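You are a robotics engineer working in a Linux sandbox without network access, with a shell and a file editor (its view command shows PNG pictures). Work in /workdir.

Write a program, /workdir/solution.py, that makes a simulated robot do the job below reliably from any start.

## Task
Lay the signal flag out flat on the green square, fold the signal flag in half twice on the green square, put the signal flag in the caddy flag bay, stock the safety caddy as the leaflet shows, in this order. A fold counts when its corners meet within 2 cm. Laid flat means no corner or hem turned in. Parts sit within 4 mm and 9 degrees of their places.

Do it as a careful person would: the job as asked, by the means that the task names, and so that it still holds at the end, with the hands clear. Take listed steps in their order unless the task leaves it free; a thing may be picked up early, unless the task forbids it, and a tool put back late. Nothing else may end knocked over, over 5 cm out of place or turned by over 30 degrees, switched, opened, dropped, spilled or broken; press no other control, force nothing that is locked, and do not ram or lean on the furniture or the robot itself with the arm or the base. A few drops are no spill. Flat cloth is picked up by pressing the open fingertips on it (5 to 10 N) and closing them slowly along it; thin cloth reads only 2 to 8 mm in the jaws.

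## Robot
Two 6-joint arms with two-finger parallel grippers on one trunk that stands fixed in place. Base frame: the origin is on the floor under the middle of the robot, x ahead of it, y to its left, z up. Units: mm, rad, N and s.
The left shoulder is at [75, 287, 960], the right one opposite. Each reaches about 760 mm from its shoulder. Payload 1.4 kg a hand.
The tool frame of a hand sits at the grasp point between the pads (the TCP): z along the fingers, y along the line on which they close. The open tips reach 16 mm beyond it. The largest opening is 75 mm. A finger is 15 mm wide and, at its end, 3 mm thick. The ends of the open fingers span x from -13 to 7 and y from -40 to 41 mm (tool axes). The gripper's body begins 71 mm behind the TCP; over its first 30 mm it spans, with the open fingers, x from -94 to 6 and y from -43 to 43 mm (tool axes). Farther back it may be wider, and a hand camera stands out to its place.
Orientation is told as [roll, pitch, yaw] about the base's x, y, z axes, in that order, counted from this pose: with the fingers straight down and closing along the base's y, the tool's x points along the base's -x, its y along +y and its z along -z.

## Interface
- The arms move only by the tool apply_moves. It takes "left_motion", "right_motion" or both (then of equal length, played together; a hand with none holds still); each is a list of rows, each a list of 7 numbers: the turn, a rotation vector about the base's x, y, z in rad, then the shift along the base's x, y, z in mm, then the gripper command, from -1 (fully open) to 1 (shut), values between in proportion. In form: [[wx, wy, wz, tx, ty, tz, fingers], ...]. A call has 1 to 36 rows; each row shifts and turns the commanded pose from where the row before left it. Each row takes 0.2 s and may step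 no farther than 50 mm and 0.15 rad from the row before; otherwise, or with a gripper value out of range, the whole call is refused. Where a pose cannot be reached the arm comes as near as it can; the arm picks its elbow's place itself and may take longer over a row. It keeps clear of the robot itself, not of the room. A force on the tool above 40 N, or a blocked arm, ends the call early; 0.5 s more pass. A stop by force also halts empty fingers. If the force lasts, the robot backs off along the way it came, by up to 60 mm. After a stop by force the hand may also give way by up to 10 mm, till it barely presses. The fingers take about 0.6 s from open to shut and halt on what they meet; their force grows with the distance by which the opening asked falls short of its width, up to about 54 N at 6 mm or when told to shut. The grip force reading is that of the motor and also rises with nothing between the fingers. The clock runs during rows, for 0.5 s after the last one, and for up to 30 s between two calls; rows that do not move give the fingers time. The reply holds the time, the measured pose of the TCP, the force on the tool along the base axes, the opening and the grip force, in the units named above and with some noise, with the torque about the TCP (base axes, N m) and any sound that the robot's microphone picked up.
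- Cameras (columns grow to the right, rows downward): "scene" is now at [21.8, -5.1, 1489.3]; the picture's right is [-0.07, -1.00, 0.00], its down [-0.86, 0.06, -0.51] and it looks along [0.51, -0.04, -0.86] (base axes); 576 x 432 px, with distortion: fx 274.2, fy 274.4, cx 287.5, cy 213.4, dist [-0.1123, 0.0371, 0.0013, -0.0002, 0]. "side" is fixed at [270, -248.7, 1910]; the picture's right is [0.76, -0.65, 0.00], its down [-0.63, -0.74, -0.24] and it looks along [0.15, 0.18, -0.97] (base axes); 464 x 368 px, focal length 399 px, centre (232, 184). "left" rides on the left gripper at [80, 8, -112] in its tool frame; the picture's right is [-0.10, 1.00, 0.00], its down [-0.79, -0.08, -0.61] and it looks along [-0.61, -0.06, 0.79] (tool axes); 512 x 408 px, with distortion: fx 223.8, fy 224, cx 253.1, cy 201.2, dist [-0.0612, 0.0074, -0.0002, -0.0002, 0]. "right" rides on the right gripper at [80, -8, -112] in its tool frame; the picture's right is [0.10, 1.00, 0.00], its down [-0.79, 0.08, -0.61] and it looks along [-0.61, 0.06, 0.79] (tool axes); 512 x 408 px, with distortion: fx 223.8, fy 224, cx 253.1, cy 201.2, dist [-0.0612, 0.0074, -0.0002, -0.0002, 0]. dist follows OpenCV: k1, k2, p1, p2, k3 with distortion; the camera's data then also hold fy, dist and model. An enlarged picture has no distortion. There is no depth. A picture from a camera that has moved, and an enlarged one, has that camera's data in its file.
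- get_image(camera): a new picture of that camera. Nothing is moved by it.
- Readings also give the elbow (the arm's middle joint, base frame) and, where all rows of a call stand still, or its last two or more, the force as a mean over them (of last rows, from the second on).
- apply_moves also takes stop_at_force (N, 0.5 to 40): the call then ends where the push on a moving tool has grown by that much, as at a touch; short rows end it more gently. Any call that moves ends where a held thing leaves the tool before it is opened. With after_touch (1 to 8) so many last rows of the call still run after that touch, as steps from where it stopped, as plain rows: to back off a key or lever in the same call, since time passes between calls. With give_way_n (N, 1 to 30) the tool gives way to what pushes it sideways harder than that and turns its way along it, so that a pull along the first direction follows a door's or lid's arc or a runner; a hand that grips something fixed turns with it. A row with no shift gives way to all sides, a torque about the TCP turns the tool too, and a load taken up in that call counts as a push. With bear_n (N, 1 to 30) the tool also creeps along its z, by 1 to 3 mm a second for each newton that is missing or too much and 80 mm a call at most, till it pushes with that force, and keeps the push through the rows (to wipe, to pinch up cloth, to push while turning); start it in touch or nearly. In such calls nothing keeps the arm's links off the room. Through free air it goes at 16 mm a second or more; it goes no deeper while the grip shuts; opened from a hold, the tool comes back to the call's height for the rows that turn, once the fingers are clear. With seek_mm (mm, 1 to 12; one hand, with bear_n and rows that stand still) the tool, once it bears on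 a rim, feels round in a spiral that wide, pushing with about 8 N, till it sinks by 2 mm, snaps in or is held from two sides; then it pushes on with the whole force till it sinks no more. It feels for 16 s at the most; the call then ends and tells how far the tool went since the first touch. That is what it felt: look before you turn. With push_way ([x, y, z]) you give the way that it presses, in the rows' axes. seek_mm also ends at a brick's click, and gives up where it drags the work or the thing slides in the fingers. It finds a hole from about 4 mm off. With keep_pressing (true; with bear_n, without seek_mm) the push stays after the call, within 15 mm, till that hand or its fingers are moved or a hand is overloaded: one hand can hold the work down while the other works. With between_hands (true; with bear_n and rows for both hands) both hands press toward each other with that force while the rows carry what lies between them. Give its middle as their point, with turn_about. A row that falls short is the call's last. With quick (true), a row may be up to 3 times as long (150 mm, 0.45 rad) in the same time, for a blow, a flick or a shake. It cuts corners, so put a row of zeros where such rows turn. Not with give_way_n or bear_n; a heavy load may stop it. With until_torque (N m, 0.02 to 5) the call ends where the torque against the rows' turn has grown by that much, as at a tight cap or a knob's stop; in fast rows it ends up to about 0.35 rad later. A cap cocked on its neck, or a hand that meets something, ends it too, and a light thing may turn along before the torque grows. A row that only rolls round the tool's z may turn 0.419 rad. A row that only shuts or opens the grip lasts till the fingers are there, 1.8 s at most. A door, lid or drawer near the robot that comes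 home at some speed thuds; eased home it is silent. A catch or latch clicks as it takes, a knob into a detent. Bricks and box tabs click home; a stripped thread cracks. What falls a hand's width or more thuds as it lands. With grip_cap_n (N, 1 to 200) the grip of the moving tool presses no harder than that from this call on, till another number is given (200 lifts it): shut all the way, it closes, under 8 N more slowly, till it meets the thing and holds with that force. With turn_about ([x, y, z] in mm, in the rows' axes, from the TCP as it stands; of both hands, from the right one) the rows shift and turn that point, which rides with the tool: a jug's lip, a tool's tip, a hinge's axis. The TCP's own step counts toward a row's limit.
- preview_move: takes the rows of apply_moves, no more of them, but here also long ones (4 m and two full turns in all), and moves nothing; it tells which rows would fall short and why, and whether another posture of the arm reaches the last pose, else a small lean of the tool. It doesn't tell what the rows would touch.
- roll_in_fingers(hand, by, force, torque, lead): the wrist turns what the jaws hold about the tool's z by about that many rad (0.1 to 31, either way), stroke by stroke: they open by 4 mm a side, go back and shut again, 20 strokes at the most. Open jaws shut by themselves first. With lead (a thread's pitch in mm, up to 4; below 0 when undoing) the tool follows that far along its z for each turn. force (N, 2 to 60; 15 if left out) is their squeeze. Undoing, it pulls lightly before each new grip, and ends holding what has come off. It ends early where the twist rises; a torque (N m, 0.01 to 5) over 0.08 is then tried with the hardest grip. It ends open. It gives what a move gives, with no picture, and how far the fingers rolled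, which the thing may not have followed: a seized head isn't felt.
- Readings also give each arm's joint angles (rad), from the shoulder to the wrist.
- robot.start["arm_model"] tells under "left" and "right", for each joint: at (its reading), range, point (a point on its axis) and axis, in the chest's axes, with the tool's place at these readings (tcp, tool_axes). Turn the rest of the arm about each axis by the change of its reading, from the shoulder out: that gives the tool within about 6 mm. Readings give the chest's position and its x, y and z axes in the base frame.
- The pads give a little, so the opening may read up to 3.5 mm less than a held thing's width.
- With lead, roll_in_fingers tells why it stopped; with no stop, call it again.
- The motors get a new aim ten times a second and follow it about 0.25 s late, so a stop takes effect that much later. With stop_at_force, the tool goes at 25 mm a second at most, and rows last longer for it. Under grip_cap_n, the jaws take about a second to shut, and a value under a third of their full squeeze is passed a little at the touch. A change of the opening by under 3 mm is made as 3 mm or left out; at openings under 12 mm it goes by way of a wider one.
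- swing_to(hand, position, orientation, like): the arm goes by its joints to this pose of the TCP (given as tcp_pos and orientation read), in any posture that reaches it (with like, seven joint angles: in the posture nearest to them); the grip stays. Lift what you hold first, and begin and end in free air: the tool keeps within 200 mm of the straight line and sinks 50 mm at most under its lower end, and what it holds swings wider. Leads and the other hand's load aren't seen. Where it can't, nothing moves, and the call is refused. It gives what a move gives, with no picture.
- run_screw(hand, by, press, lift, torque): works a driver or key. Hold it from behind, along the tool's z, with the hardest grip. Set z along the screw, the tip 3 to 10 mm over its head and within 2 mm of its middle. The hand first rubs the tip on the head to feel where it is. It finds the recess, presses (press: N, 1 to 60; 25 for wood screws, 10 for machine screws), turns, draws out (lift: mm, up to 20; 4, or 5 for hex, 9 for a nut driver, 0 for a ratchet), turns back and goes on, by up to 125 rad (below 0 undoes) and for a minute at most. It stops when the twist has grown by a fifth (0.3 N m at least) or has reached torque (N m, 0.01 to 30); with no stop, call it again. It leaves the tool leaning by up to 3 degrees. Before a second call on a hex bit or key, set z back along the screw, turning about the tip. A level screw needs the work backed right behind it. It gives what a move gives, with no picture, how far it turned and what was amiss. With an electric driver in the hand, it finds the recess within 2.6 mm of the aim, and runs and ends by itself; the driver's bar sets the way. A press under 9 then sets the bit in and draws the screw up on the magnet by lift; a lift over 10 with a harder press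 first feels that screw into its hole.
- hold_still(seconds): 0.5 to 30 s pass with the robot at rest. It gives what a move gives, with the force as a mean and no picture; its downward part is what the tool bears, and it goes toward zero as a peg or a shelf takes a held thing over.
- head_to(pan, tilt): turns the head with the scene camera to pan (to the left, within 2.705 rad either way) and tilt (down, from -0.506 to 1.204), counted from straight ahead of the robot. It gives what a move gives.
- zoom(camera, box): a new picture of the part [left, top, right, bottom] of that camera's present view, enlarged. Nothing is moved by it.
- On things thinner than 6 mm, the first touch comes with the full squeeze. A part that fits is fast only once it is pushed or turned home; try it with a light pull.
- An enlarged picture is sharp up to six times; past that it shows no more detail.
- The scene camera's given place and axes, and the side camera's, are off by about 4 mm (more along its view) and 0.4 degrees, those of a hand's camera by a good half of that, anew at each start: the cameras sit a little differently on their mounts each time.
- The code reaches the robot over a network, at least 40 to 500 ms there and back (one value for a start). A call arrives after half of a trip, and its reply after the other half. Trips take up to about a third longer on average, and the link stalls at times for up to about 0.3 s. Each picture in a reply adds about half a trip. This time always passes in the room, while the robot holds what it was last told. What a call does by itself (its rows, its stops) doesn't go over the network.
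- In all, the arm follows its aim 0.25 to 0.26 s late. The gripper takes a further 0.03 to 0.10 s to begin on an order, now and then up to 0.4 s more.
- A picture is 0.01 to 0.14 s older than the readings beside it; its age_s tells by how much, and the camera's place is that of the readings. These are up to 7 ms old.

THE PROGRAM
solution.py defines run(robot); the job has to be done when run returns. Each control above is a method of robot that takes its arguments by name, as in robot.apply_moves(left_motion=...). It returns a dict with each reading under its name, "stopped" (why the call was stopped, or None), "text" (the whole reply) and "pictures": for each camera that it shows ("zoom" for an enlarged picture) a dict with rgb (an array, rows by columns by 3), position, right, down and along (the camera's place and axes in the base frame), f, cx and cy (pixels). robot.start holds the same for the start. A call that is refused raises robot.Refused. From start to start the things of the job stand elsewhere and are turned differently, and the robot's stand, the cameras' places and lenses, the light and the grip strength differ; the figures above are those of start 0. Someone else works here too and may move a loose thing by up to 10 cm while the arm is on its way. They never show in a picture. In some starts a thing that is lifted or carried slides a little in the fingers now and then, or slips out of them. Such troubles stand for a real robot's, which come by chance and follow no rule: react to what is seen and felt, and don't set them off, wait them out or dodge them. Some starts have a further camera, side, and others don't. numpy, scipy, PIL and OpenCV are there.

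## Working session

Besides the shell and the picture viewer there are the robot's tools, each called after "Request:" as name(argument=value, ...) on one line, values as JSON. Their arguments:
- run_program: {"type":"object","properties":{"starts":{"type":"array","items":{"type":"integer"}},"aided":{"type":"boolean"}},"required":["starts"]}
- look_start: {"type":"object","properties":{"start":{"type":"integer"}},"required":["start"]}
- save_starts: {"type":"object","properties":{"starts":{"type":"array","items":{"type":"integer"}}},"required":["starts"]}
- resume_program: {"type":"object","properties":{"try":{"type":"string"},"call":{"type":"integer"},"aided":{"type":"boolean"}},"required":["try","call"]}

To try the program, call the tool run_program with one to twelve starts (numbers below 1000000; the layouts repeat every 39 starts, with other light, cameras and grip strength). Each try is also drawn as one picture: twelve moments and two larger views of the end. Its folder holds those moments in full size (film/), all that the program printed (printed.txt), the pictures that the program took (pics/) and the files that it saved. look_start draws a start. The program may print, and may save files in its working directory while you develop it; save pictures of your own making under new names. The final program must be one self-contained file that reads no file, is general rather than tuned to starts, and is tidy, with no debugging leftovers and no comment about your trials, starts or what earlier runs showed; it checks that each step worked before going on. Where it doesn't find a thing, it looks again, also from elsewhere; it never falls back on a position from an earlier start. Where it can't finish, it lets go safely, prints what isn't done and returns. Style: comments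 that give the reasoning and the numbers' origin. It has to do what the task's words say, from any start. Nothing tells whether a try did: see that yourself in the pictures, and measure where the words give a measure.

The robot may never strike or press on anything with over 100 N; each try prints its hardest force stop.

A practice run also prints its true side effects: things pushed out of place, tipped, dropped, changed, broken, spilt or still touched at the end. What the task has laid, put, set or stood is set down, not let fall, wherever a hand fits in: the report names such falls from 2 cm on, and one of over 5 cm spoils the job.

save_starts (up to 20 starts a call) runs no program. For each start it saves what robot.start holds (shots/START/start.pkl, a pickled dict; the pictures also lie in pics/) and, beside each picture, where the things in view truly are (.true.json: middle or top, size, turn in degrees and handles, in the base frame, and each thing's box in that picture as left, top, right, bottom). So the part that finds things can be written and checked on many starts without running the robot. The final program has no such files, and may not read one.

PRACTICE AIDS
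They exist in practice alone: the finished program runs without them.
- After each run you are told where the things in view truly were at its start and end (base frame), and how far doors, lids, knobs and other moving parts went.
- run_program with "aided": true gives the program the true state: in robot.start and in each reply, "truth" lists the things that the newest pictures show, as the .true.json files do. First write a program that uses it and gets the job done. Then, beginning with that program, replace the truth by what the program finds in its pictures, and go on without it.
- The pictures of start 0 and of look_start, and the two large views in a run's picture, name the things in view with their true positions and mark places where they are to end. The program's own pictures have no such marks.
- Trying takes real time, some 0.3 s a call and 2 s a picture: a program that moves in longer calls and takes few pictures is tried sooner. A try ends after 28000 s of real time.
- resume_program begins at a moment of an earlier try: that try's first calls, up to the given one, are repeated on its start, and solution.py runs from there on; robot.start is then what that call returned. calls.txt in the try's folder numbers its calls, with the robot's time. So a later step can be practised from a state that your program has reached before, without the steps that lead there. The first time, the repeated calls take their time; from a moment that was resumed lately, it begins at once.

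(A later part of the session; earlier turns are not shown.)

```bash
cd /workdir && cat src/50_cloth.py
```

```text
# ---------------------------------------------------------------------------
# Handling the flag
# ---------------------------------------------------------------------------
NEAREST_TIP = 260.0      # nearer than this, a spun hand's camera meets the robot's own deck
HOLDS_CLOTH = 0.7        # empty jaws read 0.0; two layers about 1.8
STILL = np.zeros(3)


def pressing(force):
    return {"bear_n": force, "push_way": [0, 0, -1]}


def lower(hands, opening, heights):
    """Bring fingertips over their spots, {arm: (xy, axes)}, and down by stages. Each stage
    steers out what the joints' friction left of the one before."""
    for arm, (xy, R) in hands.items():
        arm.travel(tcp_for(at_height(xy, 60), R), R, opening)
    follow({arm: [(tcp_for(at_height(xy, heights[0] + 10), R), R)] for arm, (xy, R) in hands.items()},
           step=25, rest=2)
    for height in heights:
        ease({arm: at_height(xy, height) - arm.tip for arm, (xy, _) in hands.items()}, 3)


def press(hands, opening, force):
    lower(hands, opening, (10, -2))
    ease(dict.fromkeys(hands, STILL), 3, **pressing(force))
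    LOG("down", *[x for a, (xy, R) in hands.items() for x in (a.tip - at_height(xy, 0), a.force)])


def unload(arms):
    """Rise off the bench. Pressing has moved the command, so it is taken up anew in free air."""
    ease(dict.fromkeys(arms, 22 * UP), 5)
    for arm in arms:
        arm.resume_from_reading()


def pinch(hands, opening, force):
    """Gather the cloth between pressing fingertips into a ridge, grip it and lift it a little.
    The ridge stands up in the last 19 mm; shutting these at once keeps it from slipping out."""
    for harder in (0, 2, 4):
        press(hands, opening, force + harder)
        ease(dict.fromkeys(hands, STILL), round((opening - 19) / 4), opening=19, rest=2,
             **pressing(force + harder))
        ease(dict.fromkeys(hands, STILL), 1, opening=0, rest=0)
        unload(hands)
        LOG("pinched", *[a.gap for a in hands])
        hands = {arm: spot for arm, spot in hands.items() if arm.gap < HOLDS_CLOTH}
        if not hands:
            return
    raise Failed("the flag could not be pinched up")


def carry(ways, step=8.0):
    """Take held cloth along {arm: [(fingertip place, axes), ...]} and check that it came along."""
    follow({arm: [arm.leaned(tcp_for(tip, R), R, slack=0.08) for tip, R in way] for arm, way in ways.items()},
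           step=step)
    LOG("carried", *[x for a in ways for x in (a.tip, a.gap)])
    return all(arm.gap >= HOLDS_CLOTH for arm in ways)


def upright_pose(arm, xy, R):
    """The TCP's pose with the fingertips on the bench, leaning no more than a firm arm needs."""
    return arm.leaned(tcp_for(at_height(xy, 0), R), R, slack=0.14)


def glide(ways, force):
    """Slide pressing fingertips along {arm: [(xy, axes), ...]}, a place a row."""
    plans = {}
    for arm, way in ways.items():
        z = (arm.aimed[0] + arm.aimed[1] @ TIP_IN_TOOL)[2]
        poses = [arm.calibration.reading(*arm.leaned(tcp_for(np.r_[xy, z], R), R, slack=0.14)) for xy, R in way]
        plans[arm] = poses, [arm.opening] * len(poses)
    why = play(plans, **pressing(force))
    LOG("glided", *[x for arm, way in ways.items() for x in (arm.tip - at_height(way[-1][0], 0), arm.force)])
    return why


class Tow:
    """The flag dragged from one pose to another, on an arc, by one pressing fingertip.

    The bench's friction acts as at a radius r round the middle of the cloth's weight. On an arc of
    radius R it has no moment about a point r * r / R outside the middle, so the cloth does not
    twist under a fingertip there. A lead along the way keeps it trailing straight."""

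    def __init__(self, flag, start, goal):
        self.flag, self.start, self.angle = flag, start, wrap(goal[2] - start[2])
        self.chord = placed(goal, flag.middle) - placed(start, flag.middle)
        way = heading(self.chord) - self.angle / 2 - start[2]
        offset = flag.radius ** 2 * 2 * math.sin(self.angle / 2) / max(length(self.chord), 1.0)
        # Cloth buckles when over about 100 mm of it are pushed ahead of the fingertip.
        lead = 50.0 if flag.shortfall > 45 else np.clip(min(np.array(FLAG) / 2 / (np.abs(toward(way)) + 1e-9)) - 105, 50, 70)
        self.contact = flag.middle + lead * toward(way) - offset * toward(way + math.pi / 2)
        self.run = 8 * length(self.tip(0.125) - self.tip(0))

    def pose(self, share):
        yaw, turns = self.start[2] + share * self.angle, self.angle / (2 * math.pi)
        run = share * length(self.chord) * np.sinc(share * turns) / np.sinc(turns)
        middle = (placed(self.start, self.flag.middle)
                  + run * toward(heading(self.chord) + (share - 1) * self.angle / 2))
        return np.r_[middle - placed(np.array([0, 0, yaw]), self.flag.middle), yaw]

    def tip(self, share):
        return placed(self.pose(share), self.contact)


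class Hold:
    """Pressing fingertips on points of the flag, {arm: own xy}, that slide it about."""

    FORCE = 4.0
    YAWS = {"left": -0.35, "right": 0.45}     # the hands' cameras then stand away from each other

    def __init__(self, pose, contacts, opening=0):
        self.pose, self.contacts = pose, {arm: np.array(own, float) for arm, own in contacts.items()}
        self.yaws = {arm: self.YAWS[arm.side] - pose[2] for arm in contacts}
        self.trim = 0.0
        press({arm: (xy, upright_pose(arm, xy, R)[1]) for arm, (xy, R) in self.hands(pose).items()}, opening, self.FORCE)
        self.offset = self.excess()

    def line(self):
        """Unit vectors, in the flag's axes, that point away from the other fingertip."""
        middle = np.mean(list(self.contacts.values()), axis=0)
        return {arm: unit(own - middle) for arm, own in self.contacts.items()}

    def excess(self):
        """How much farther apart the fingertips are than their points of the flag."""
        return sum((local(self.pose, arm.tip) - self.contacts[arm]) @ out for arm, out in self.line().items())

    def hands(self, pose):
        return {arm: (placed(pose, self.contacts[arm] + out * self.trim / 2), tool_axes(pose[2] + self.yaws[arm]))
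                for arm, out in self.line().items()}

    def reaches(self, pose):
        """Whether the hands get there without leaning by over 42 degrees."""
        poses = {arm: upright_pose(arm, *spot) for arm, spot in self.hands(pose).items()}
        return all(-R[2, 2] > math.cos(math.radians(42)) and arm.slack(p, R) >= 0.14 for arm, (p, R) in poses.items())

    def slide(self, goal, wider=0.0):
        """Take the flag to a pose while the fingertips draw apart by some mm. The joints' friction
        would let their distance stray by up to 10 mm, so it is steered every 12 rows."""
        start, before, after = self.pose, self.hands(self.pose), self.hands(goal)
        goal = np.r_[goal[:2], start[2] + wrap(goal[2] - start[2])]
        count = max(math.ceil(max(length(after[arm][0] - before[arm][0]) for arm in before) / 3.5),
                    math.ceil(abs(wider) / 2.5), 3)
        for part in np.array_split(np.arange(1, count + 1), math.ceil(count / 12)):
            correction, rows = -0.8 * (self.excess() - self.offset), []
            for k in part:
                for arm, out in self.line().items():
                    self.contacts[arm] += out * wider / 2 / count
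                self.trim += correction / len(part)
                self.pose = start + (goal - start) * k / count
                rows.append(self.hands(self.pose))
            glide({arm: [row[arm] for row in rows] for arm in self.contacts}, self.FORCE)
            LOG("spacing", self.excess() - self.offset, self.trim)

    def wait(self, rows):
        ease(dict.fromkeys(self.contacts, STILL), rows, **pressing(self.FORCE))

    def release(self):
        unload(list(self.contacts))


class FlagWork:
    """Flattens, folds and stows the flag. The left hand works alone unless said otherwise."""

    def __init__(self, bench):
        self.bench, self.left, self.right = bench, bench.left, bench.right

    def on_square(self, x, y, yaw=0.0):
        return np.r_[placed(self.bench.square, (x, y)), self.bench.square[2] + yaw]

    def views(self):
        """Wide pictures of the flag's side of the bench, each from another turn of the head."""
        self.bench.park(self.left)
        self.bench.park(self.right)
        for pan, tilt in ((0.25, 1.0), (-0.1, 1.0), (0.6, 0.9)):
            self.bench.face(pan, tilt)
            yield self.bench.overview()

    def look(self):
        for wide in self.views():
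            rough = spot_flag(wide, self.on_square(-260, -340)[:2], self.on_square(480, 620)[:2])
            if rough is not None:
                view = self.bench.close_up(at_height(placed(rough, box_corners(FLAG, 30)), 0))
                flag = Spread(view, rough)
                DEV_spread(self.bench, view, flag)
                if flag.seen:
                    return flag
        raise Failed("the flag was not found")

    def look_folded(self):
        corners = placed(self.bench.square, box_corners(SQUARE, 8))
        for _ in self.views():
            view = self.bench.close_up(at_height(corners, 0))
            folded = Folded(view, corners.min(0), corners.max(0))
            DEV_folded(self.bench, view, folded)
            if folded.seen:
                return folded
        raise Failed("the folded flag was not found")

    # ----- towing -----------------------------------------------------------
    def trespass(self, tow):
        """By how many mm in all a tow breaks its bounds: the fingertip on the cloth, clear of the
        flap's roll and in easy reach; the cloth on the bench, clear of caddy and leaflet."""
        flag, (x, y) = tow.flag, tow.contact
        excess = [abs(x) - 125, y - HOIST + 30, HOIST - y - flag.reach(np.clip(x, -130, 130)) + 45]
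        hull = box_corners(FLAG)
        hull[2:, 1] = HOIST - flag.reach(-130), HOIST - flag.reach(130)
        for share in (0.25, 0.5, 0.75):
            x, y = local(self.bench.square, placed(tow.pose(share), hull)).T
            excess += [BENCH_FRONT - 70 - x.min(), x.max() - 340, -222 - y.min(), y.max() - BENCH_LEFT]
        for share in (0, 0.5, 1):
            tip = tow.tip(share)
            excess += [NEAREST_TIP - tip[0], length(tip - ARM_BASE["left"][:2]) - 570]
        return np.maximum(excess, 0).sum()

    def next_tow(self, flag, goals):
        """The shortest tow to one of the goals, or else the first of two by way of another pose."""
        def cost(*tows):
            return sum(100 + tow.run + 20 * self.trespass(tow) for tow in tows)

        direct = min((Tow(flag, flag.pose, goal) for goal in goals), key=cost)
        if self.trespass(direct) == 0:
            return direct
        goal, ticks = direct.pose(1), np.r_[-180:181:45.0, -20, 20]
        stops = [np.r_[(flag.pose[:2] + goal[:2]) / 2 + (x, y), flag.pose[2] + share * direct.angle]
                 for x in ticks for y in ticks for share in (0, 0.5, 1)]
        plans = [(direct,)] + [(Tow(flag, flag.pose, stop), Tow(flag, stop, goal)) for stop in stops]
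        return min(plans, key=lambda tows: cost(*tows))[0]

    def tow(self, tow):
        arm = self.left
        shares = np.linspace(0, 1, math.ceil(max(tow.run / 3.5, abs(tow.angle) / 0.05)) + 1)
        tips = [tow.tip(share) for share in shares]
        yaw = np.mean([arm.azimuth(tip) for tip in tips]) - tow.angle / 2
        axes = [tool_axes(yaw + share * tow.angle) for share in shares]
        LOG("tow", tow.contact, tips[0], tips[-1], tow.pose(1) * [1, 1, 57.3], self.trespass(tow))
        press({arm: (tips[0], upright_pose(arm, tips[0], axes[0])[1])}, 0, 3)
        glide({arm: list(zip(tips, axes))[1:]}, 3)
        unload([arm])

    def bring(self, flag, goals, within_mm, within_degrees):
        """Tow the flag until it lies at one of the goals."""
        for _ in range(6):
            if any(length(goal[:2] - flag.pose[:2]) < within_mm
                   and abs(wrap(goal[2] - flag.pose[2])) < math.radians(within_degrees) for goal in goals):
                return flag
            self.tow(self.next_tow(flag, goals))
            flag = self.look()
        raise Failed("the flag could not be drawn into place")

    # ----- laying it flat ---------------------------------------------------
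    def drop_flap(self, flag, push_to):
        """Push the flag over the bench's front edge until the flap falls open, and draw it back."""
        corner, yaw = flag.flap_corner, math.radians(-104)

        def at_edge(inside):
            """The pose with the flap's corner so far inside the edge."""
            return self.on_square(BENCH_FRONT + inside - placed(np.array([0, 0, yaw]), corner)[0], -33, yaw)

        flag = self.bring(flag, [at_edge(148)], 25, 8)
        DEV_mark(self, "edge")
        hold = Hold(flag.pose, {self.left: (0, corner[1] - 38)})
        hold.slide(at_edge(110))
        hold.release()
        flag = self.look()
        y = min(corner[1] + 75, HOIST - 30)
        hold = Hold(flag.pose, {self.left: (-120, y), self.right: (120, y)})
        hold.slide(at_edge(66), wider=-8)
        hold.slide(at_edge(push_to))
        hold.wait(6)
        DEV_truth(self.bench, "hung")
        side = local(self.bench.square, hold.pose)[1]
        hold.slide(self.on_square(-170, side, -math.pi / 2))
        goals = [self.on_square(x, side, -math.pi / 2) for x in range(0, -170, -10)]
        hold.slide(next(filter(hold.reaches, goals), goals[-1]))
        DEV_truth(self.bench, "back")
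        hold.release()

    def nudge(self, start, end):
        """Slide a pressing fingertip from one spot to another."""
        arm = self.left
        R = tool_axes(arm.azimuth((start + end) / 2))
        press({arm: (start, upright_pose(arm, start, R)[1])}, 0, 3)
        glide({arm: [(xy, R) for xy in np.linspace(start, end, math.ceil(length(end - start) / 3.5) + 1)[1:]]}, 3)
        unload([arm])

    def lay_flat(self):
        flag = self.look()
        for push_to in (38, 15, 0):
            if flag.shortfall > 45:
                self.drop_flap(flag, push_to)
                flag = self.look()
                DEV_mark(self, "dropped")
        if flag.shortfall > 45:
            raise Failed("the flag would not lie flat")
        # Within the square, it goes toward where both hands reach it best.
        return self.bring(flag, [self.on_square(np.clip(430 - self.bench.square[0], -8, 10), 8)], 11, 3)

    # ----- folding ----------------------------------------------------------
    def fold_lengthwise(self, flag):
        """Both hands pinch the long middle line at its ends and lift it, so that the halves hang
        side by side. Drawn toward the robot as they sink, these lie down one on the other.
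        Tells whether both grips held."""
        yaw, fly = flag.pose[2], HOIST - flag.reach(0) + 18
        spots = {self.left: placed(flag.pose, (np.mean(flag.sides(HOIST - BAND - 12)) + 1, HOIST - 18)),
                 self.right: placed(flag.pose, (np.mean(flag.sides(fly)) + 1, fly))}
        hands = {arm: (xy, arm.level_axes([xy], yaw)) for arm, xy in spots.items()}
        LOG("spots", *spots.values())
        pinch(hands, 44, 7)
        DEV_truth(self.bench, "pinched")
        # The crease ends as near as the deck and the square allow. The hems touch down on the
        # shallow part of the way, which turns them outward and not under.
        end = max(325, self.bench.square[0] - 160) - min(xy[0] for xy in spots.values())
        far = end + 235
        # Forward, height, and how far the fingers lean (share of 32 degrees) to lay the crease over.
        way = np.array([(0, 80, 0), (0.4 * far, 145, 0.3), (far, 152, 0.7), (far - 20, 135, 0.8),
                        (end + 90, 88, 1), (end + 40, 50, 1), (end, 10, 1)])
        axis = np.r_[toward(yaw - math.pi / 2), 0] * math.radians(32)
        ways = {arm: [(at_height(xy + forward * toward(yaw), height), turn(lean * axis) @ R)
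                      for forward, height, lean in way] for arm, (xy, R) in hands.items()}
        held = carry({arm: way[:3] for arm, way in ways.items()})
        DEV_truth(self.bench, "up")
        if held:
            held = carry({arm: way[3:] for arm, way in ways.items()})
            DEV_truth(self.bench, "laid")
        if not held:
            carry({arm: [(at_height(arm.tip, 12), arm.aimed[1])] for arm in hands})
            DEV_truth(self.bench, "lowered")
        ease(dict.fromkeys(hands, 5 * UP), 4, opening=22 if held else 50)
        ease(dict.fromkeys(hands, np.r_[-20 * held * toward(yaw), 60]), 6)
        return held

    def spread_out(self):
        """Draw the long edges apart again after the flag has sunk together along its middle."""
        for side in (-1, 1):
            heap = self.look_folded()
            ends = dict(zip((self.right, self.left), heap.span(1, 0, width=100) + (45, -45)))
            spans = {arm: heap.span(0, y) for arm, y in ends.items()}
            hold = {arm: (spans[arm][max(side, 0)] - side * 22, y) for arm, y in ends.items()}
            run = FLAG[0] + 20 - min(np.ptp(span) for span in spans.values())
            if side < 0:
                run = min(run, min(placed(heap.pose, own)[0] for own in hold.values()) - NEAREST_TIP)
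            LOG("spread_out", side, spans.values(), run)
            if run > 30:
                hold = Hold(heap.pose, hold)
                goals = [np.r_[placed(heap.pose, (side * far, 0)), heap.pose[2]] for far in np.arange(run, 0, -10)]
                hold.slide(next(filter(hold.reaches, goals), goals[-1]))
                hold.release()

    def take_end(self, arm, edge, inward, bite, later=()):
        """Grip all layers at an edge: one finger pins them a bite inside it while the other
        sweeps the edge up against it. Gives the pinned spot and the hand's axes."""
        opening, pin = bite + 20, edge + inward * bite
        spot = pin - inward * (opening / 2 + 1.5)
        R = arm.level_axes([spot, pin], heading(inward), later)
        # The sweeping finger stands on the bench, lower by the cloth's thickness.
        R = turn(np.cross(np.r_[inward, 0], UP) * 1.8 / opening) @ R
        lower({arm: (spot, R)}, opening, (25, 12, 0))
        ease({arm: STILL}, 3, **pressing(7))
        ease({arm: np.r_[inward * (opening - 19) / 2, 0]}, 10, opening=19, rest=2, **pressing(7))
        ease({arm: np.r_[inward * 7, 0]}, 1, opening=0, rest=0)
        unload([arm])
        LOG("took", arm.gap, arm.tip - at_height(pin, 0))
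        return pin, R

    def fold_across(self, strip):
        """The fly end is carried over onto the hoist end, on a low arc that lets the fold roll.
        It is gripped near the open edge, so that its two corners stay together."""
        arm, left = self.left, toward(strip.pose[2] + math.pi / 2)
        fly, hoist = (strip.end(side, V['inset']) for side in (-1, 1))
        goal = hoist - (V['bite'] - V['ahead']) * left
        LOG("goal", fly, hoist, goal)
        # The hem stands up between the jaws. Leaning the hand over lays it down.
        lean = np.cross(UP, np.r_[left, 0]) * math.radians(V['lean'])
        pin, R = self.take_end(arm, fly, left, V['bite'], [(at_height(goal + 22 * left, 42), turn(lean))])
        way = [(at_height(xy, height), turn(share * lean) @ R) for xy, height, share in (
            (pin + 25 * left, 40, 0), (pin + 60 * left, 62, 0.1), (goal - 110 * left, 70, 0.6),
            (goal - 30 * left, 58, 0.9), (goal - 3 * left, 40, 1), (goal, 10, 1))]
        held = carry({arm: way[:2]})
        DEV_truth(self.bench, "lifted")
        held = held and carry({arm: way[2:4]})
        DEV_hand(self.bench, arm, "over")
        held = held and carry({arm: way[4:]}, step=6)
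        if held:
            arm.settle(tcp_for(*way[-1]), way[-1][1])
            DEV_hand(self.bench, arm, "landed")
            ease({arm: 8 * UP}, 4, opening=20)
            ease({arm: np.r_[22 * left, 24]}, 6)
            ease({arm: np.r_[-10 * toward(strip.pose[2]), 25]}, 3)
        return held

    def stow(self, packet):
        """The right hand takes all four layers at the last fold, where none can slip out.
        The packet then trails over the wall into the bay. Tells whether the grip held."""
        arm, bench = self.right, self.bench
        bench.find_caddy()
        # First it is slid in line with the bay and into that hand's reach.
        goal = np.array([placed(bench.caddy, BAY_MIDDLE)[0], max(bench.square[1] - 80, 155)])
        shift = np.minimum(goal - packet.pose[:2], (np.inf, 0))
        if length(shift) > 30:
            start = packet.pose[:2] + 45 * unit(shift)
            self.nudge(start, start + shift)
            packet = self.look_folded()
            DEV_mark(self, "towed")
        left = toward(packet.pose[2] + math.pi / 2)
        pin, R = self.take_end(arm, packet.end(-1), left, 32)
        DEV_truth(self.bench, "nose")
        # Along the bay's middle line, from its left wall: y and height.
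        way = [(150, 58), (112, 62), (40, 55), (-30, 40), (-76, 20)]
        upright = tool_axes(bench.caddy[2])
        held = carry({arm: [(at_height(pin - 10 * left, 45), R)]}) and carry(
            {arm: [(at_height(placed(bench.caddy, (BAY_MIDDLE[0], y)), height), upright) for y, height in way]})
        ease({arm: STILL}, 4, opening=22)
        ease({arm: 70 * UP}, 7)
        return held

    def in_bay(self):
        """Whether the bay shows cloth, and none is left beside the caddy or over its wall."""
        bench = self.bench
        bench.park(self.right)
        bench.find_caddy()
        corners = placed(bench.caddy, box_corners((BAY[0] + 60, 400)) + (BAY_MIDDLE[0], 80))
        view = bench.close_up(at_height(corners, 20))
        DEV_bay(bench, view)
        plan = Plan(view, corners.min(0), corners.max(0), RIM, 2.0)
        cloth, own = ndimage.binary_opening(plan.mask(RED, YELLOW), iterations=2), local(bench.caddy, plan.xy)
        inside, outside = (4 * (cloth & where).sum() for where in (within(own, BAY, 0, BAY_MIDDLE), own[..., 1] > CADDY[1] / 2 + 4))
        LOG("bay", inside, outside)
        return inside > 8000 and outside < 600

    # ----- the steps, each checked and tried again --------------------------
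    def fold_once(self):
        for _ in range(3):
            flag = self.lay_flat()
            DEV_mark(self, "flat")
            held = self.fold_lengthwise(flag)
            strip = self.look_folded()
            DEV_mark(self, "one")
            if held:
                return strip
            self.spread_out()
            DEV_mark(self, "respread")
        raise Failed("the flag kept slipping from the fingers")

    def fold_again(self, strip):
        for _ in range(3):
            self.fold_across(strip)
            strip = self.look_folded()
            DEV_mark(self, "two")
            if strip.size[1] < FLAG[1] - 50:
                break
        return strip

    def put_away(self, packet):
        for _ in range(3):
            self.stow(packet)
            if self.in_bay():
                return
            packet = self.look_folded()
        raise Failed("the flag would not go into the bay")
```

```bash
cd /workdir && for s in 22 24 25 29 32; do echo == $s; awk '/ one/{f=1} f' runs/135_start$s/log.txt | cut -c1-260 | head -32; done; ls runs/135_start22
```

```text
== 22
1088 #173 MARK one
1088 #173 goal [ 405.97 -117.24] [413.07 257.97] [412.83 241.97]
1170 #182 took 1.4 [ 0.55 -6.66 17.73]
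1192 #183 carried [407.35 -22.82 802.56] 1.4
1194 #184    lifted 457,251,0 440,-120,14 445,-31,53 453,244,2 top 68 open 0.45 Bw -171 Cw -130
1247 #185 carried [414.77 215.99 800.44] 1.4
1250 #186    over 457,253,0 468,47,3 453,213,53 453,247,2 top 67 open 0.29 tip [414.77 215.99  60.44]
1275 #187 carried [413.42 245.32 752.34] 1.4
1293 #190    landed 457,253,0 481,70,2 453,243,7 452,250,1 top 55 open 0.27 tip [413.31 242.19   9.75]
1320 #196 FOLDED [402. 147.  -7.] [155. 192.] 457,253,0 481,71,2 450,242,1 452,250,1 top 54 open 0.27 {'AD': 6, 'BC': 174, 'AB': 184, 'DC': 8, 'AC': 13, 'BD': 181}
1320 #196 MARK two
1329 #200 caddy 404 [0.12 1.13 0.01]
1431 #209 took 1.8 [ 0.57 -5.46 12.76]
1433 #210    nose 455,251,0 493,80,0 448,242,1 451,248,1 top 37 open 0.25 Bw -160 Cw -2
1448 #211 carried [415.18  78.3  786.19] 1.8
1538 #213 carried [ 379.24 -359.54  765.41] 1.8
1562 #218 caddy 404 [-0.  0. -0.]
1563 #219 BAY 440,-194,4 475,-296,4 420,-195,6 434,-188,7 top 35 open 0.26 {'AD': 9, 'BC': 116, 'AB': 108, 'DC': 16, 'AC': 20, 'BD': 116}
1563 #219 bay 21836 0
1563 #219 MARK stowed
1568 #221 caddy 405 [ 0.01 -0.   -0.  ]
1588 #226 survey flashlight 0.82 [ 627.26 -487.26  740.  ] err [ 3.  -0.4  0. ] tilt 0 yaw 121/0
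1588 #226 survey signal horn 0.82 [ 343.26 -521.46  740.  ] err [0.2 1.8 0. ] tilt 0 yaw -11/0
1588 #226 survey shear pin tube 0.65
1588 #226 survey spare plug tube 0.92 [ 324.55 -615.46  740.  ] err [-0.   1.7  0. ] tilt 0 yaw 92/0
1588 #226 survey large bung 0.77 [ 566.54 -600.9   740.  ] err [-0.1  3.6  0.5] tilt 0 yaw -45/0
1588 #226 survey medium bung 0.76 [ 353.83 -721.46  740.  ] err [0.8 0.9 0. ] tilt 0 yaw -89/0
1588 #226 survey small bung 0.81 [ 275.62 -465.11  740.  ] err [0.2 2.8 0. ] tilt 0 yaw -11/0
1588 #226 survey patch tub 0.9 [ 572.18 -672.9   740.  ] err [-0.1  3.7  0. ] tilt 0 yaw -14/0
1604 #226 survey shear pin tube 0.85 [ 440.01 -497.07  751.2 ] err [ 11.8 -10.7 -23.8] tilt 0 yaw 160/135
1605 #226 plan flashlight 13.07 34 78 18 7.0 7.0 None
1631 #229 confirm flashlight 0.68
== 24
 980 #163 MARK one
 980 #163 goal [413.86  47.43] [410.67 421.01] [410.7  405.01]
1049 #172 took 1.6 [-0.91 -5.68 16.48]
1073 #173 carried [414.06 140.14 802.91] 1.6
1075 #174    lifted 448,414,2 440,53,0 443,132,72 447,411,2 top 72 open 0.44 Bw -105 Cw -83
1132 #175 carried [413.23 378.92 800.85] 1.6
1135 #176    over 448,415,1 522,224,1 444,379,73 446,413,2 top 73 open 0.32 tip [413.23 378.92  60.85]
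1159 #177 carried [410.09 406.43 755.91] 1.6
1169 #179    landed 449,417,0 528,240,1 437,404,24 444,421,1 top 45 open 0.33 tip [410.   405.69  10.52]
1199 #185 FOLDED [406. 307.  11.] [177. 235.] 449,417,0 529,241,1 428,413,23 444,421,1 top 45 open 0.33 {'AD': 6, 'BC': 201, 'AB': 193, 'DC': 28, 'AC': 31, 'BD': 199}
1199 #185 MARK two
1205 #189 caddy 408 [ 0.34  0.89 -0.02]
1253 #194 down [-0.08 -0.04  3.84] [ 0.33 -0.6   9.13]
1356 #196 glided [1.71 8.33 4.15] [-0.2  2.2  4.7]
1389 #202 FOLDED [342. 164.  10.] [181. 244.] 389,272,1 461,93,1 368,268,24 384,276,1 top 30 open 0.33 {'AD': 6, 'BC': 199, 'AB': 193, 'DC': 29, 'AC': 31, 'BD': 198}
1389 #202 MARK towed
1474 #211 took 1.4 [-0.66 -5.14  5.61]
1476 #212    nose 392,266,0 458,84,1 372,262,24 388,270,1 top 31 open 0.31 Bw -82 Cw -16
1490 #213 carried [384.29  64.68 785.34] 1.4
1565 #215 carried [ 333.89 -204.78  765.32] 1.4
1603 #222 caddy 395 [0.04 0.16 0.  ]
1603 #223 BAY 400,-18,18 325,-126,4 384,-34,38 397,-17,25 top 73 open 0.24 {'AD': 8, 'BC': 114, 'AB': 131, 'DC': 25, 'AC': 30, 'BD': 131}
1603 #223 bay 21416 0
1603 #223 MARK stowed
1606 #225 caddy 396 [-0. -0.  0.]
1625 #230 survey flashlight 0.74 [ 547.46 -399.63  740.  ] err [ 1.6 -0.2  0. ] tilt 0 yaw -168/0
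1625 #230 survey signal horn 0.85 [ 422.8 -300.3  740. ] err [0.5 0.8 0. ] tilt 0 yaw -163/0
1625 #230 survey shear pin tube 0.93 [ 491.79 -463.96  740.  ] err [0.6 0.8 0. ] tilt 0 yaw -139/0
1625 #230 survey spare plug tube 0.71 [ 259.44 -779.28  740.  ] err [-224.1 -441.5    0. ] tilt 0 yaw 106/0
1625 #230 survey large bung 0.8 [ 247.13 -313.28  740.  ] err [0.8 0.7 0.5] tilt 0 yaw 49/0
1625 #230 survey medium bung 0.76 [ 546.8  -297.64  740.  ] err [-0.5  2.8  0. ] tilt 0 yaw -141/0
1625 #230 survey small bung 0.81 [ 342.8  -306.63  740.  ] err [0.5 1.9 0. ] tilt 0 yaw 95/0
== 25
 943 #160 MARK one
 943 #160 goal [417.11  41.97] [423.02 416.88] [422.7  400.88]
1001 #169 took 0.0 [-0.31 -5.4  17.18]
1008 #170 carried [418.61 135.09 803.54] 0.0
1009 #171    lifted 455,412,0 448,39,0 447,49,18 455,397,2 top 18 open 0.47 Bw 8 Cw 9
1009 #172    over 455,412,0 448,39,0 447,49,18 455,397,2 top 18 open 0.47 tip [418.61 135.09  63.54]
1015 #175 FOLDED [386. 225.  -0.] [144. 367.] 455,412,0 448,39,0 447,49,18 455,397,2 top 18 open 0.47 {'AD': 15, 'BC': 21, 'AB': 373, 'DC': 349, 'AC': 364, 'BD': 358}
1015 #175 MARK two
1015 #175 goal [417.69  48.13] [422.61 407.98] [422.5  391.98]
1086 #184 took 1.6 [-0.6  -5.09 17.79]
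1105 #185 carried [417.26 141.29 802.79] 1.6
1107 #186    lifted 457,401,0 436,36,0 443,130,79 457,385,4 top 79 open 0.43 Bw 22 Cw 14
1159 #187 carried [425.14 365.16 800.36] 1.6
1161 #188    over 457,403,0 508,209,0 452,370,78 455,388,3 top 78 open 0.30 tip [425.14 365.16  60.36]
1185 #189 carried [421.72 393.51 754.  ] 1.6
1194 #191    landed 457,403,0 513,222,5 447,401,26 452,395,1 top 46 open 0.30 tip [421.9  392.21   9.21]
1218 #197 FOLDED [404. 295.  -2.] [158. 197.] 457,403,0 514,223,5 438,418,2 452,396,1 top 45 open 0.30 {'AD': 9, 'BC': 210, 'AB': 190, 'DC': 26, 'AC': 24, 'BD': 184}
1218 #197 MARK two
1225 #201 caddy 408 [-0.05  1.72  0.  ]
1265 #206 down [0.13 0.23 1.58] [ 0.37 -0.59  7.22]
1346 #208 glided [2.04 6.61 2.23] [-3.5  2.5  3.7]
1371 #214 FOLDED [438. 161.  -1.] [159. 210.] 490,273,0 550,95,1 474,286,3 486,265,1 top 34 open 0.30 {'AD': 9, 'BC': 207, 'AB': 188, 'DC': 25, 'AC': 21, 'BD': 182}
1371 #214 MARK towed
1449 #223 took 1.9 [ 1.73 -5.81  6.91]
1452 #224    nose 490,269,0 552,83,0 472,282,3 486,260,1 top 31 open 0.29 Bw -132 Cw 22
1465 #225 carried [463.14  65.8  785.33] 1.9
1528 #227 carried [ 429.09 -205.4   763.3 ] 1.9
1550 #234 caddy 392 [ 0.   -0.03 -0.01]
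1551 #235 BAY 496,-18,24 519,-187,8 485,-20,50 490,-21,21 top 60 open 0.26 {'AD': 7, 'BC': 176, 'AB': 171, 'DC': 29, 'AC': 28, 'BD': 169}
1551 #235 bay 22196 0
1551 #235 MARK stowed
1554 #237 caddy 392 [-0.04 -0.1  -0.01]
== 29
1014 #172 MARK one
1014 #172 goal [421.92 -14.71] [413.27 359.1 ] [413.72 343.11]
1078 #181 took 1.8 [ 0.14 -3.65 15.11]
1102 #182 carried [418.94  78.83 802.44] 1.8
1103 #183    lifted 445,354,0 438,68,67 437,79,78 438,348,1 top 78 open 0.38 Bw -212 Cw -203
1163 #184 carried [417.11 314.86 799.22] 1.8
1165 #185    over 444,356,0 435,317,70 435,330,71 436,353,1 top 71 open 0.24 tip [417.11 314.86  59.22]
1194 #186 carried [413.69 344.14 753.59] 1.8
1205 #188    landed 443,359,0 431,348,20 431,360,20 436,354,1 top 41 open 0.23 tip [413.88 343.59   9.67]
1285 #194 FOLDED [384. 268.   1.] [148. 180.] 442,359,0 440,340,19 433,361,1 436,353,1 top 37 open 0.24 {'AD': 9, 'BC': 29, 'AB': 27, 'DC': 9, 'AC': 9, 'BD': 23}
1285 #194 MARK two
1293 #198 caddy 384 [-1.45  1.73  0.01]
1337 #203 down [-1.33  0.54  0.69] [ 0.96 -0.72  6.34]
1403 #204 glided [-1.15  6.99  1.02] [-2.3  2.6  4.5]
1442 #210 FOLDED [385. 162.  -0.] [151. 179.] 445,254,0 444,234,19 435,254,1 440,247,1 top 33 open 0.24 {'AD': 9, 'BC': 28, 'AB': 28, 'DC': 9, 'AC': 10, 'BD': 23}
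1442 #210 MARK towed
1514 #219 took 2.1 [ 2.89 -2.64 13.9 ]
1515 #220    nose 443,252,0 441,232,17 433,253,1 438,245,1 top 39 open 0.22 Bw -9 Cw 8
1528 #221 carried [385.26  97.66 782.73] 2.1
1607 #223 carried [ 380.33 -265.13  762.22] 2.1
1645 #230 caddy 393 [ 0.07 -0.02  0.02]
1646 #231 BAY 419,-107,4 419,-132,21 410,-110,5 421,-117,5 top 33 open 0.22 {'AD': 10, 'BC': 29, 'AB': 30, 'DC': 13, 'AC': 10, 'BD': 22}
1646 #231 bay 20032 0
1646 #231 MARK stowed
1649 #233 caddy 391 [-0.01  0.   -0.  ]
1668 #238 survey flashlight 0.84 [ 532.82 -435.71  740.  ] err [-1.2  2.3  0. ] tilt 0 yaw -15/0
1668 #238 survey signal horn 0.81 [ 496.85 -601.72  740.  ] err [-1.1  1.3  0. ] tilt 0 yaw -79/0
1668 #238 survey shear pin tube 0.15
1668 #238 survey spare plug tube 0.93 [ 334.82 -485.75  740.  ] err [-2.1  3.2  0. ] tilt 0 yaw -92/0
1668 #238 survey large bung 0.79 [ 384.79 -363.74  740.  ] err [-2.2  4.2  0.5] tilt 0 yaw -61/0
1668 #238 survey medium bung 0.76 [ 410.82 -449.74  740.  ] err [-2.2  2.2  0. ] tilt 0 yaw -59/0
1668 #238 survey small bung 0.76 [ 636.81 -425.67  740.  ] err [-5.2  4.4  0. ] tilt 0 yaw -49/0
== 32
1090 #163 MARK one
1090 #163 goal [411.29 -65.14] [421.09 311.01] [420.61 295.02]
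1171 #172 took 0.0 [-1.05 -6.01 18.68]
1177 #173 carried [413.21  27.74 800.96] 0.0
1179 #174    lifted 455,299,0 434,-71,0 430,-75,9 452,296,1 top 18 open 0.46 Bw -246 Cw -246
1180 #175    over 455,299,0 434,-71,0 430,-75,9 452,296,1 top 18 open 0.46 tip [413.21  27.74  60.96]
1188 #178 FOLDED [380. 119.  -1.] [140. 363.] 455,299,0 434,-71,0 430,-75,9 452,296,1 top 18 open 0.46 {'AD': 4, 'BC': 11, 'AB': 371, 'DC': 372, 'AC': 375, 'BD': 367}
1188 #178 MARK two
1188 #178 goal [409.46 -60.71] [420.85 300.43] [420.55 284.44]
1283 #187 took 1.7 [-1.76 -3.68 16.77]
1308 #188 carried [410.59  30.87 803.66] 1.7
1312 #189    lifted 456,288,0 427,-63,0 429,30,80 451,286,1 top 80 open 0.42 Bw -314 Cw -229
1369 #190 carried [422.85 256.72 801.67] 1.7
1372 #191    over 455,290,0 497,115,0 443,266,78 448,293,1 top 78 open 0.28 tip [422.85 256.72  61.67]
1400 #192 carried [420.2  286.69 756.82] 1.7
1435 #196    landed 456,292,0 500,136,0 444,296,25 448,296,1 top 53 open 0.26 tip [423.46 283.41   9.51]
1478 #202 FOLDED [399. 195.  -1.] [153. 195.] 455,293,0 501,135,0 438,311,8 447,297,1 top 50 open 0.27 {'AD': 9, 'BC': 187, 'AB': 165, 'DC': 18, 'AC': 26, 'BD': 171}
1478 #202 MARK two
1485 #206 caddy 402 [-1.05 -0.6   0.05]
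1526 #211 down [-0.13 -0.55  5.  ] [ 1.81 -1.44  8.98]
1567 #212 glided [2.39 4.46 4.85] [2.7 0.3 5.4]
1593 #218 FOLDED [344. 158.  -5.] [156. 201.] 403,254,0 449,102,0 384,270,21 392,260,1 top 40 open 0.28 {'AD': 13, 'BC': 182, 'AB': 159, 'DC': 24, 'AC': 33, 'BD': 169}
1593 #218 MARK towed
1680 #227 took 1.7 [ 2.39 -1.93 10.01]
1683 #228    nose 402,254,0 454,96,0 386,268,20 392,258,1 top 41 open 0.25 Bw -118 Cw 6
1696 #229 carried [353.51  75.05 785.52] 1.7
1789 #231 carried [ 336.31 -314.04  764.36] 2.0
1819 #238 caddy 397 [ 0.01 -0.13 -0.01]
1820 #239 BAY 387,-143,4 425,-272,4 371,-124,28 376,-132,5 top 40 open 0.26 {'AD': 16, 'BC': 160, 'AB': 135, 'DC': 25, 'AC': 35, 'BD': 149}
1820 #239 bay 21840 0
1820 #239 MARK stowed
1825 #241 caddy 400 [-0.01 -0.01  0.  ]
calls.txt
film
film.png
log.txt
pics
printed.txt
s061_spread.pkl
s061_spread.png
s072_spread.pkl
s072_spread.png
s084_spread.pkl
s084_spread.png
s095_spread.pkl
s095_spread.png
s106_hung.pkl
s106_hung.png
s115_back.pkl
s115_back.png
s120_spread.pkl
s120_spread.png
s131_spread.pkl
s131_spread.png
s142_spread.pkl
s142_spread.png
s152_spread.pkl
s152_spread.png
s162_pinched.pkl
s162_pinched.png
s164_up.pkl
s164_up.png
s167_laid.pkl
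s167_laid.png
s173_folded.pkl
s173_folded.png
s184_lifted.pkl
s184_lifted.png
s186_hover.pkl
s186_hover.png
s190_hlanded.pkl
s190_hlanded.png
s196_folded.pkl
s196_folded.png
s210_nose.pkl
s210_nose.png
s219_bay.pkl
s219_bay.png
s226_parts.pkl
s226_parts.png
s229_p_flashlight.pkl
s229_p_flashlight.png
s240_p_flashlight.pkl
s240_p_flashlight.png
s251_p_flashlight.pkl
s251_p_flashlight.png
s254_p_signal_horn.pkl
s254_p_signal_horn.png
s265_p_signal_horn.pkl
s265_p_signal_horn.png
s280_p_signal_horn.pkl
s280_p_signal_horn.png
s283_p_shear_pin_tube.pkl
s283_p_shear_pin_tube.png
s300_parts.pkl
s300_parts.png
s303_p_shear_pin_tube.pkl
s303_p_shear_pin_tube.png
s322_parts.pkl
s322_parts.png
s325_p_shear_pin_tube.pkl
s325_p_shear_pin_tube.png
s344_parts.pkl
s344_parts.png
s347_p_shear_pin_tube.pkl
s347_p_shear_pin_tube.png
s366_parts.pkl
s366_parts.png
s369_p_shear_pin_tube.pkl
s369_p_shear_pin_tube.png
s388_parts.pkl
s388_parts.png
s391_p_shear_pin_tube.pkl
s391_p_shear_pin_tube.png
s410_parts.pkl
s410_parts.png
s413_p_shear_pin_tube.pkl
s413_p_shear_pin_tube.png
s432_parts.pkl
s432_parts.png
s435_p_shear_pin_tube.pkl
s435_p_shear_pin_tube.png
solution.py
state_120.pkl
state_152.pkl
state_173.pkl
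state_196.pkl
state_219.pkl
state_251.pkl
state_280.pkl
state_57.pkl
state_84.pkl
trace.txt
x229_p_flashlight.pkl
x240_p_flashlight.pkl
x251_p_flashlight.pkl
x254_p_signal_horn.pkl
x265_p_signal_horn.pkl
x280_p_signal_horn.pkl
x283_p_shear_pin_tube.pkl
x303_p_shear_pin_tube.pkl
x325_p_shear_pin_tube.pkl
x347_p_shear_pin_tube.pkl
x369_p_shear_pin_tube.pkl
x391_p_shear_pin_tube.pkl
x413_p_shear_pin_tube.pkl
x435_p_shear_pin_tube.pkl
```

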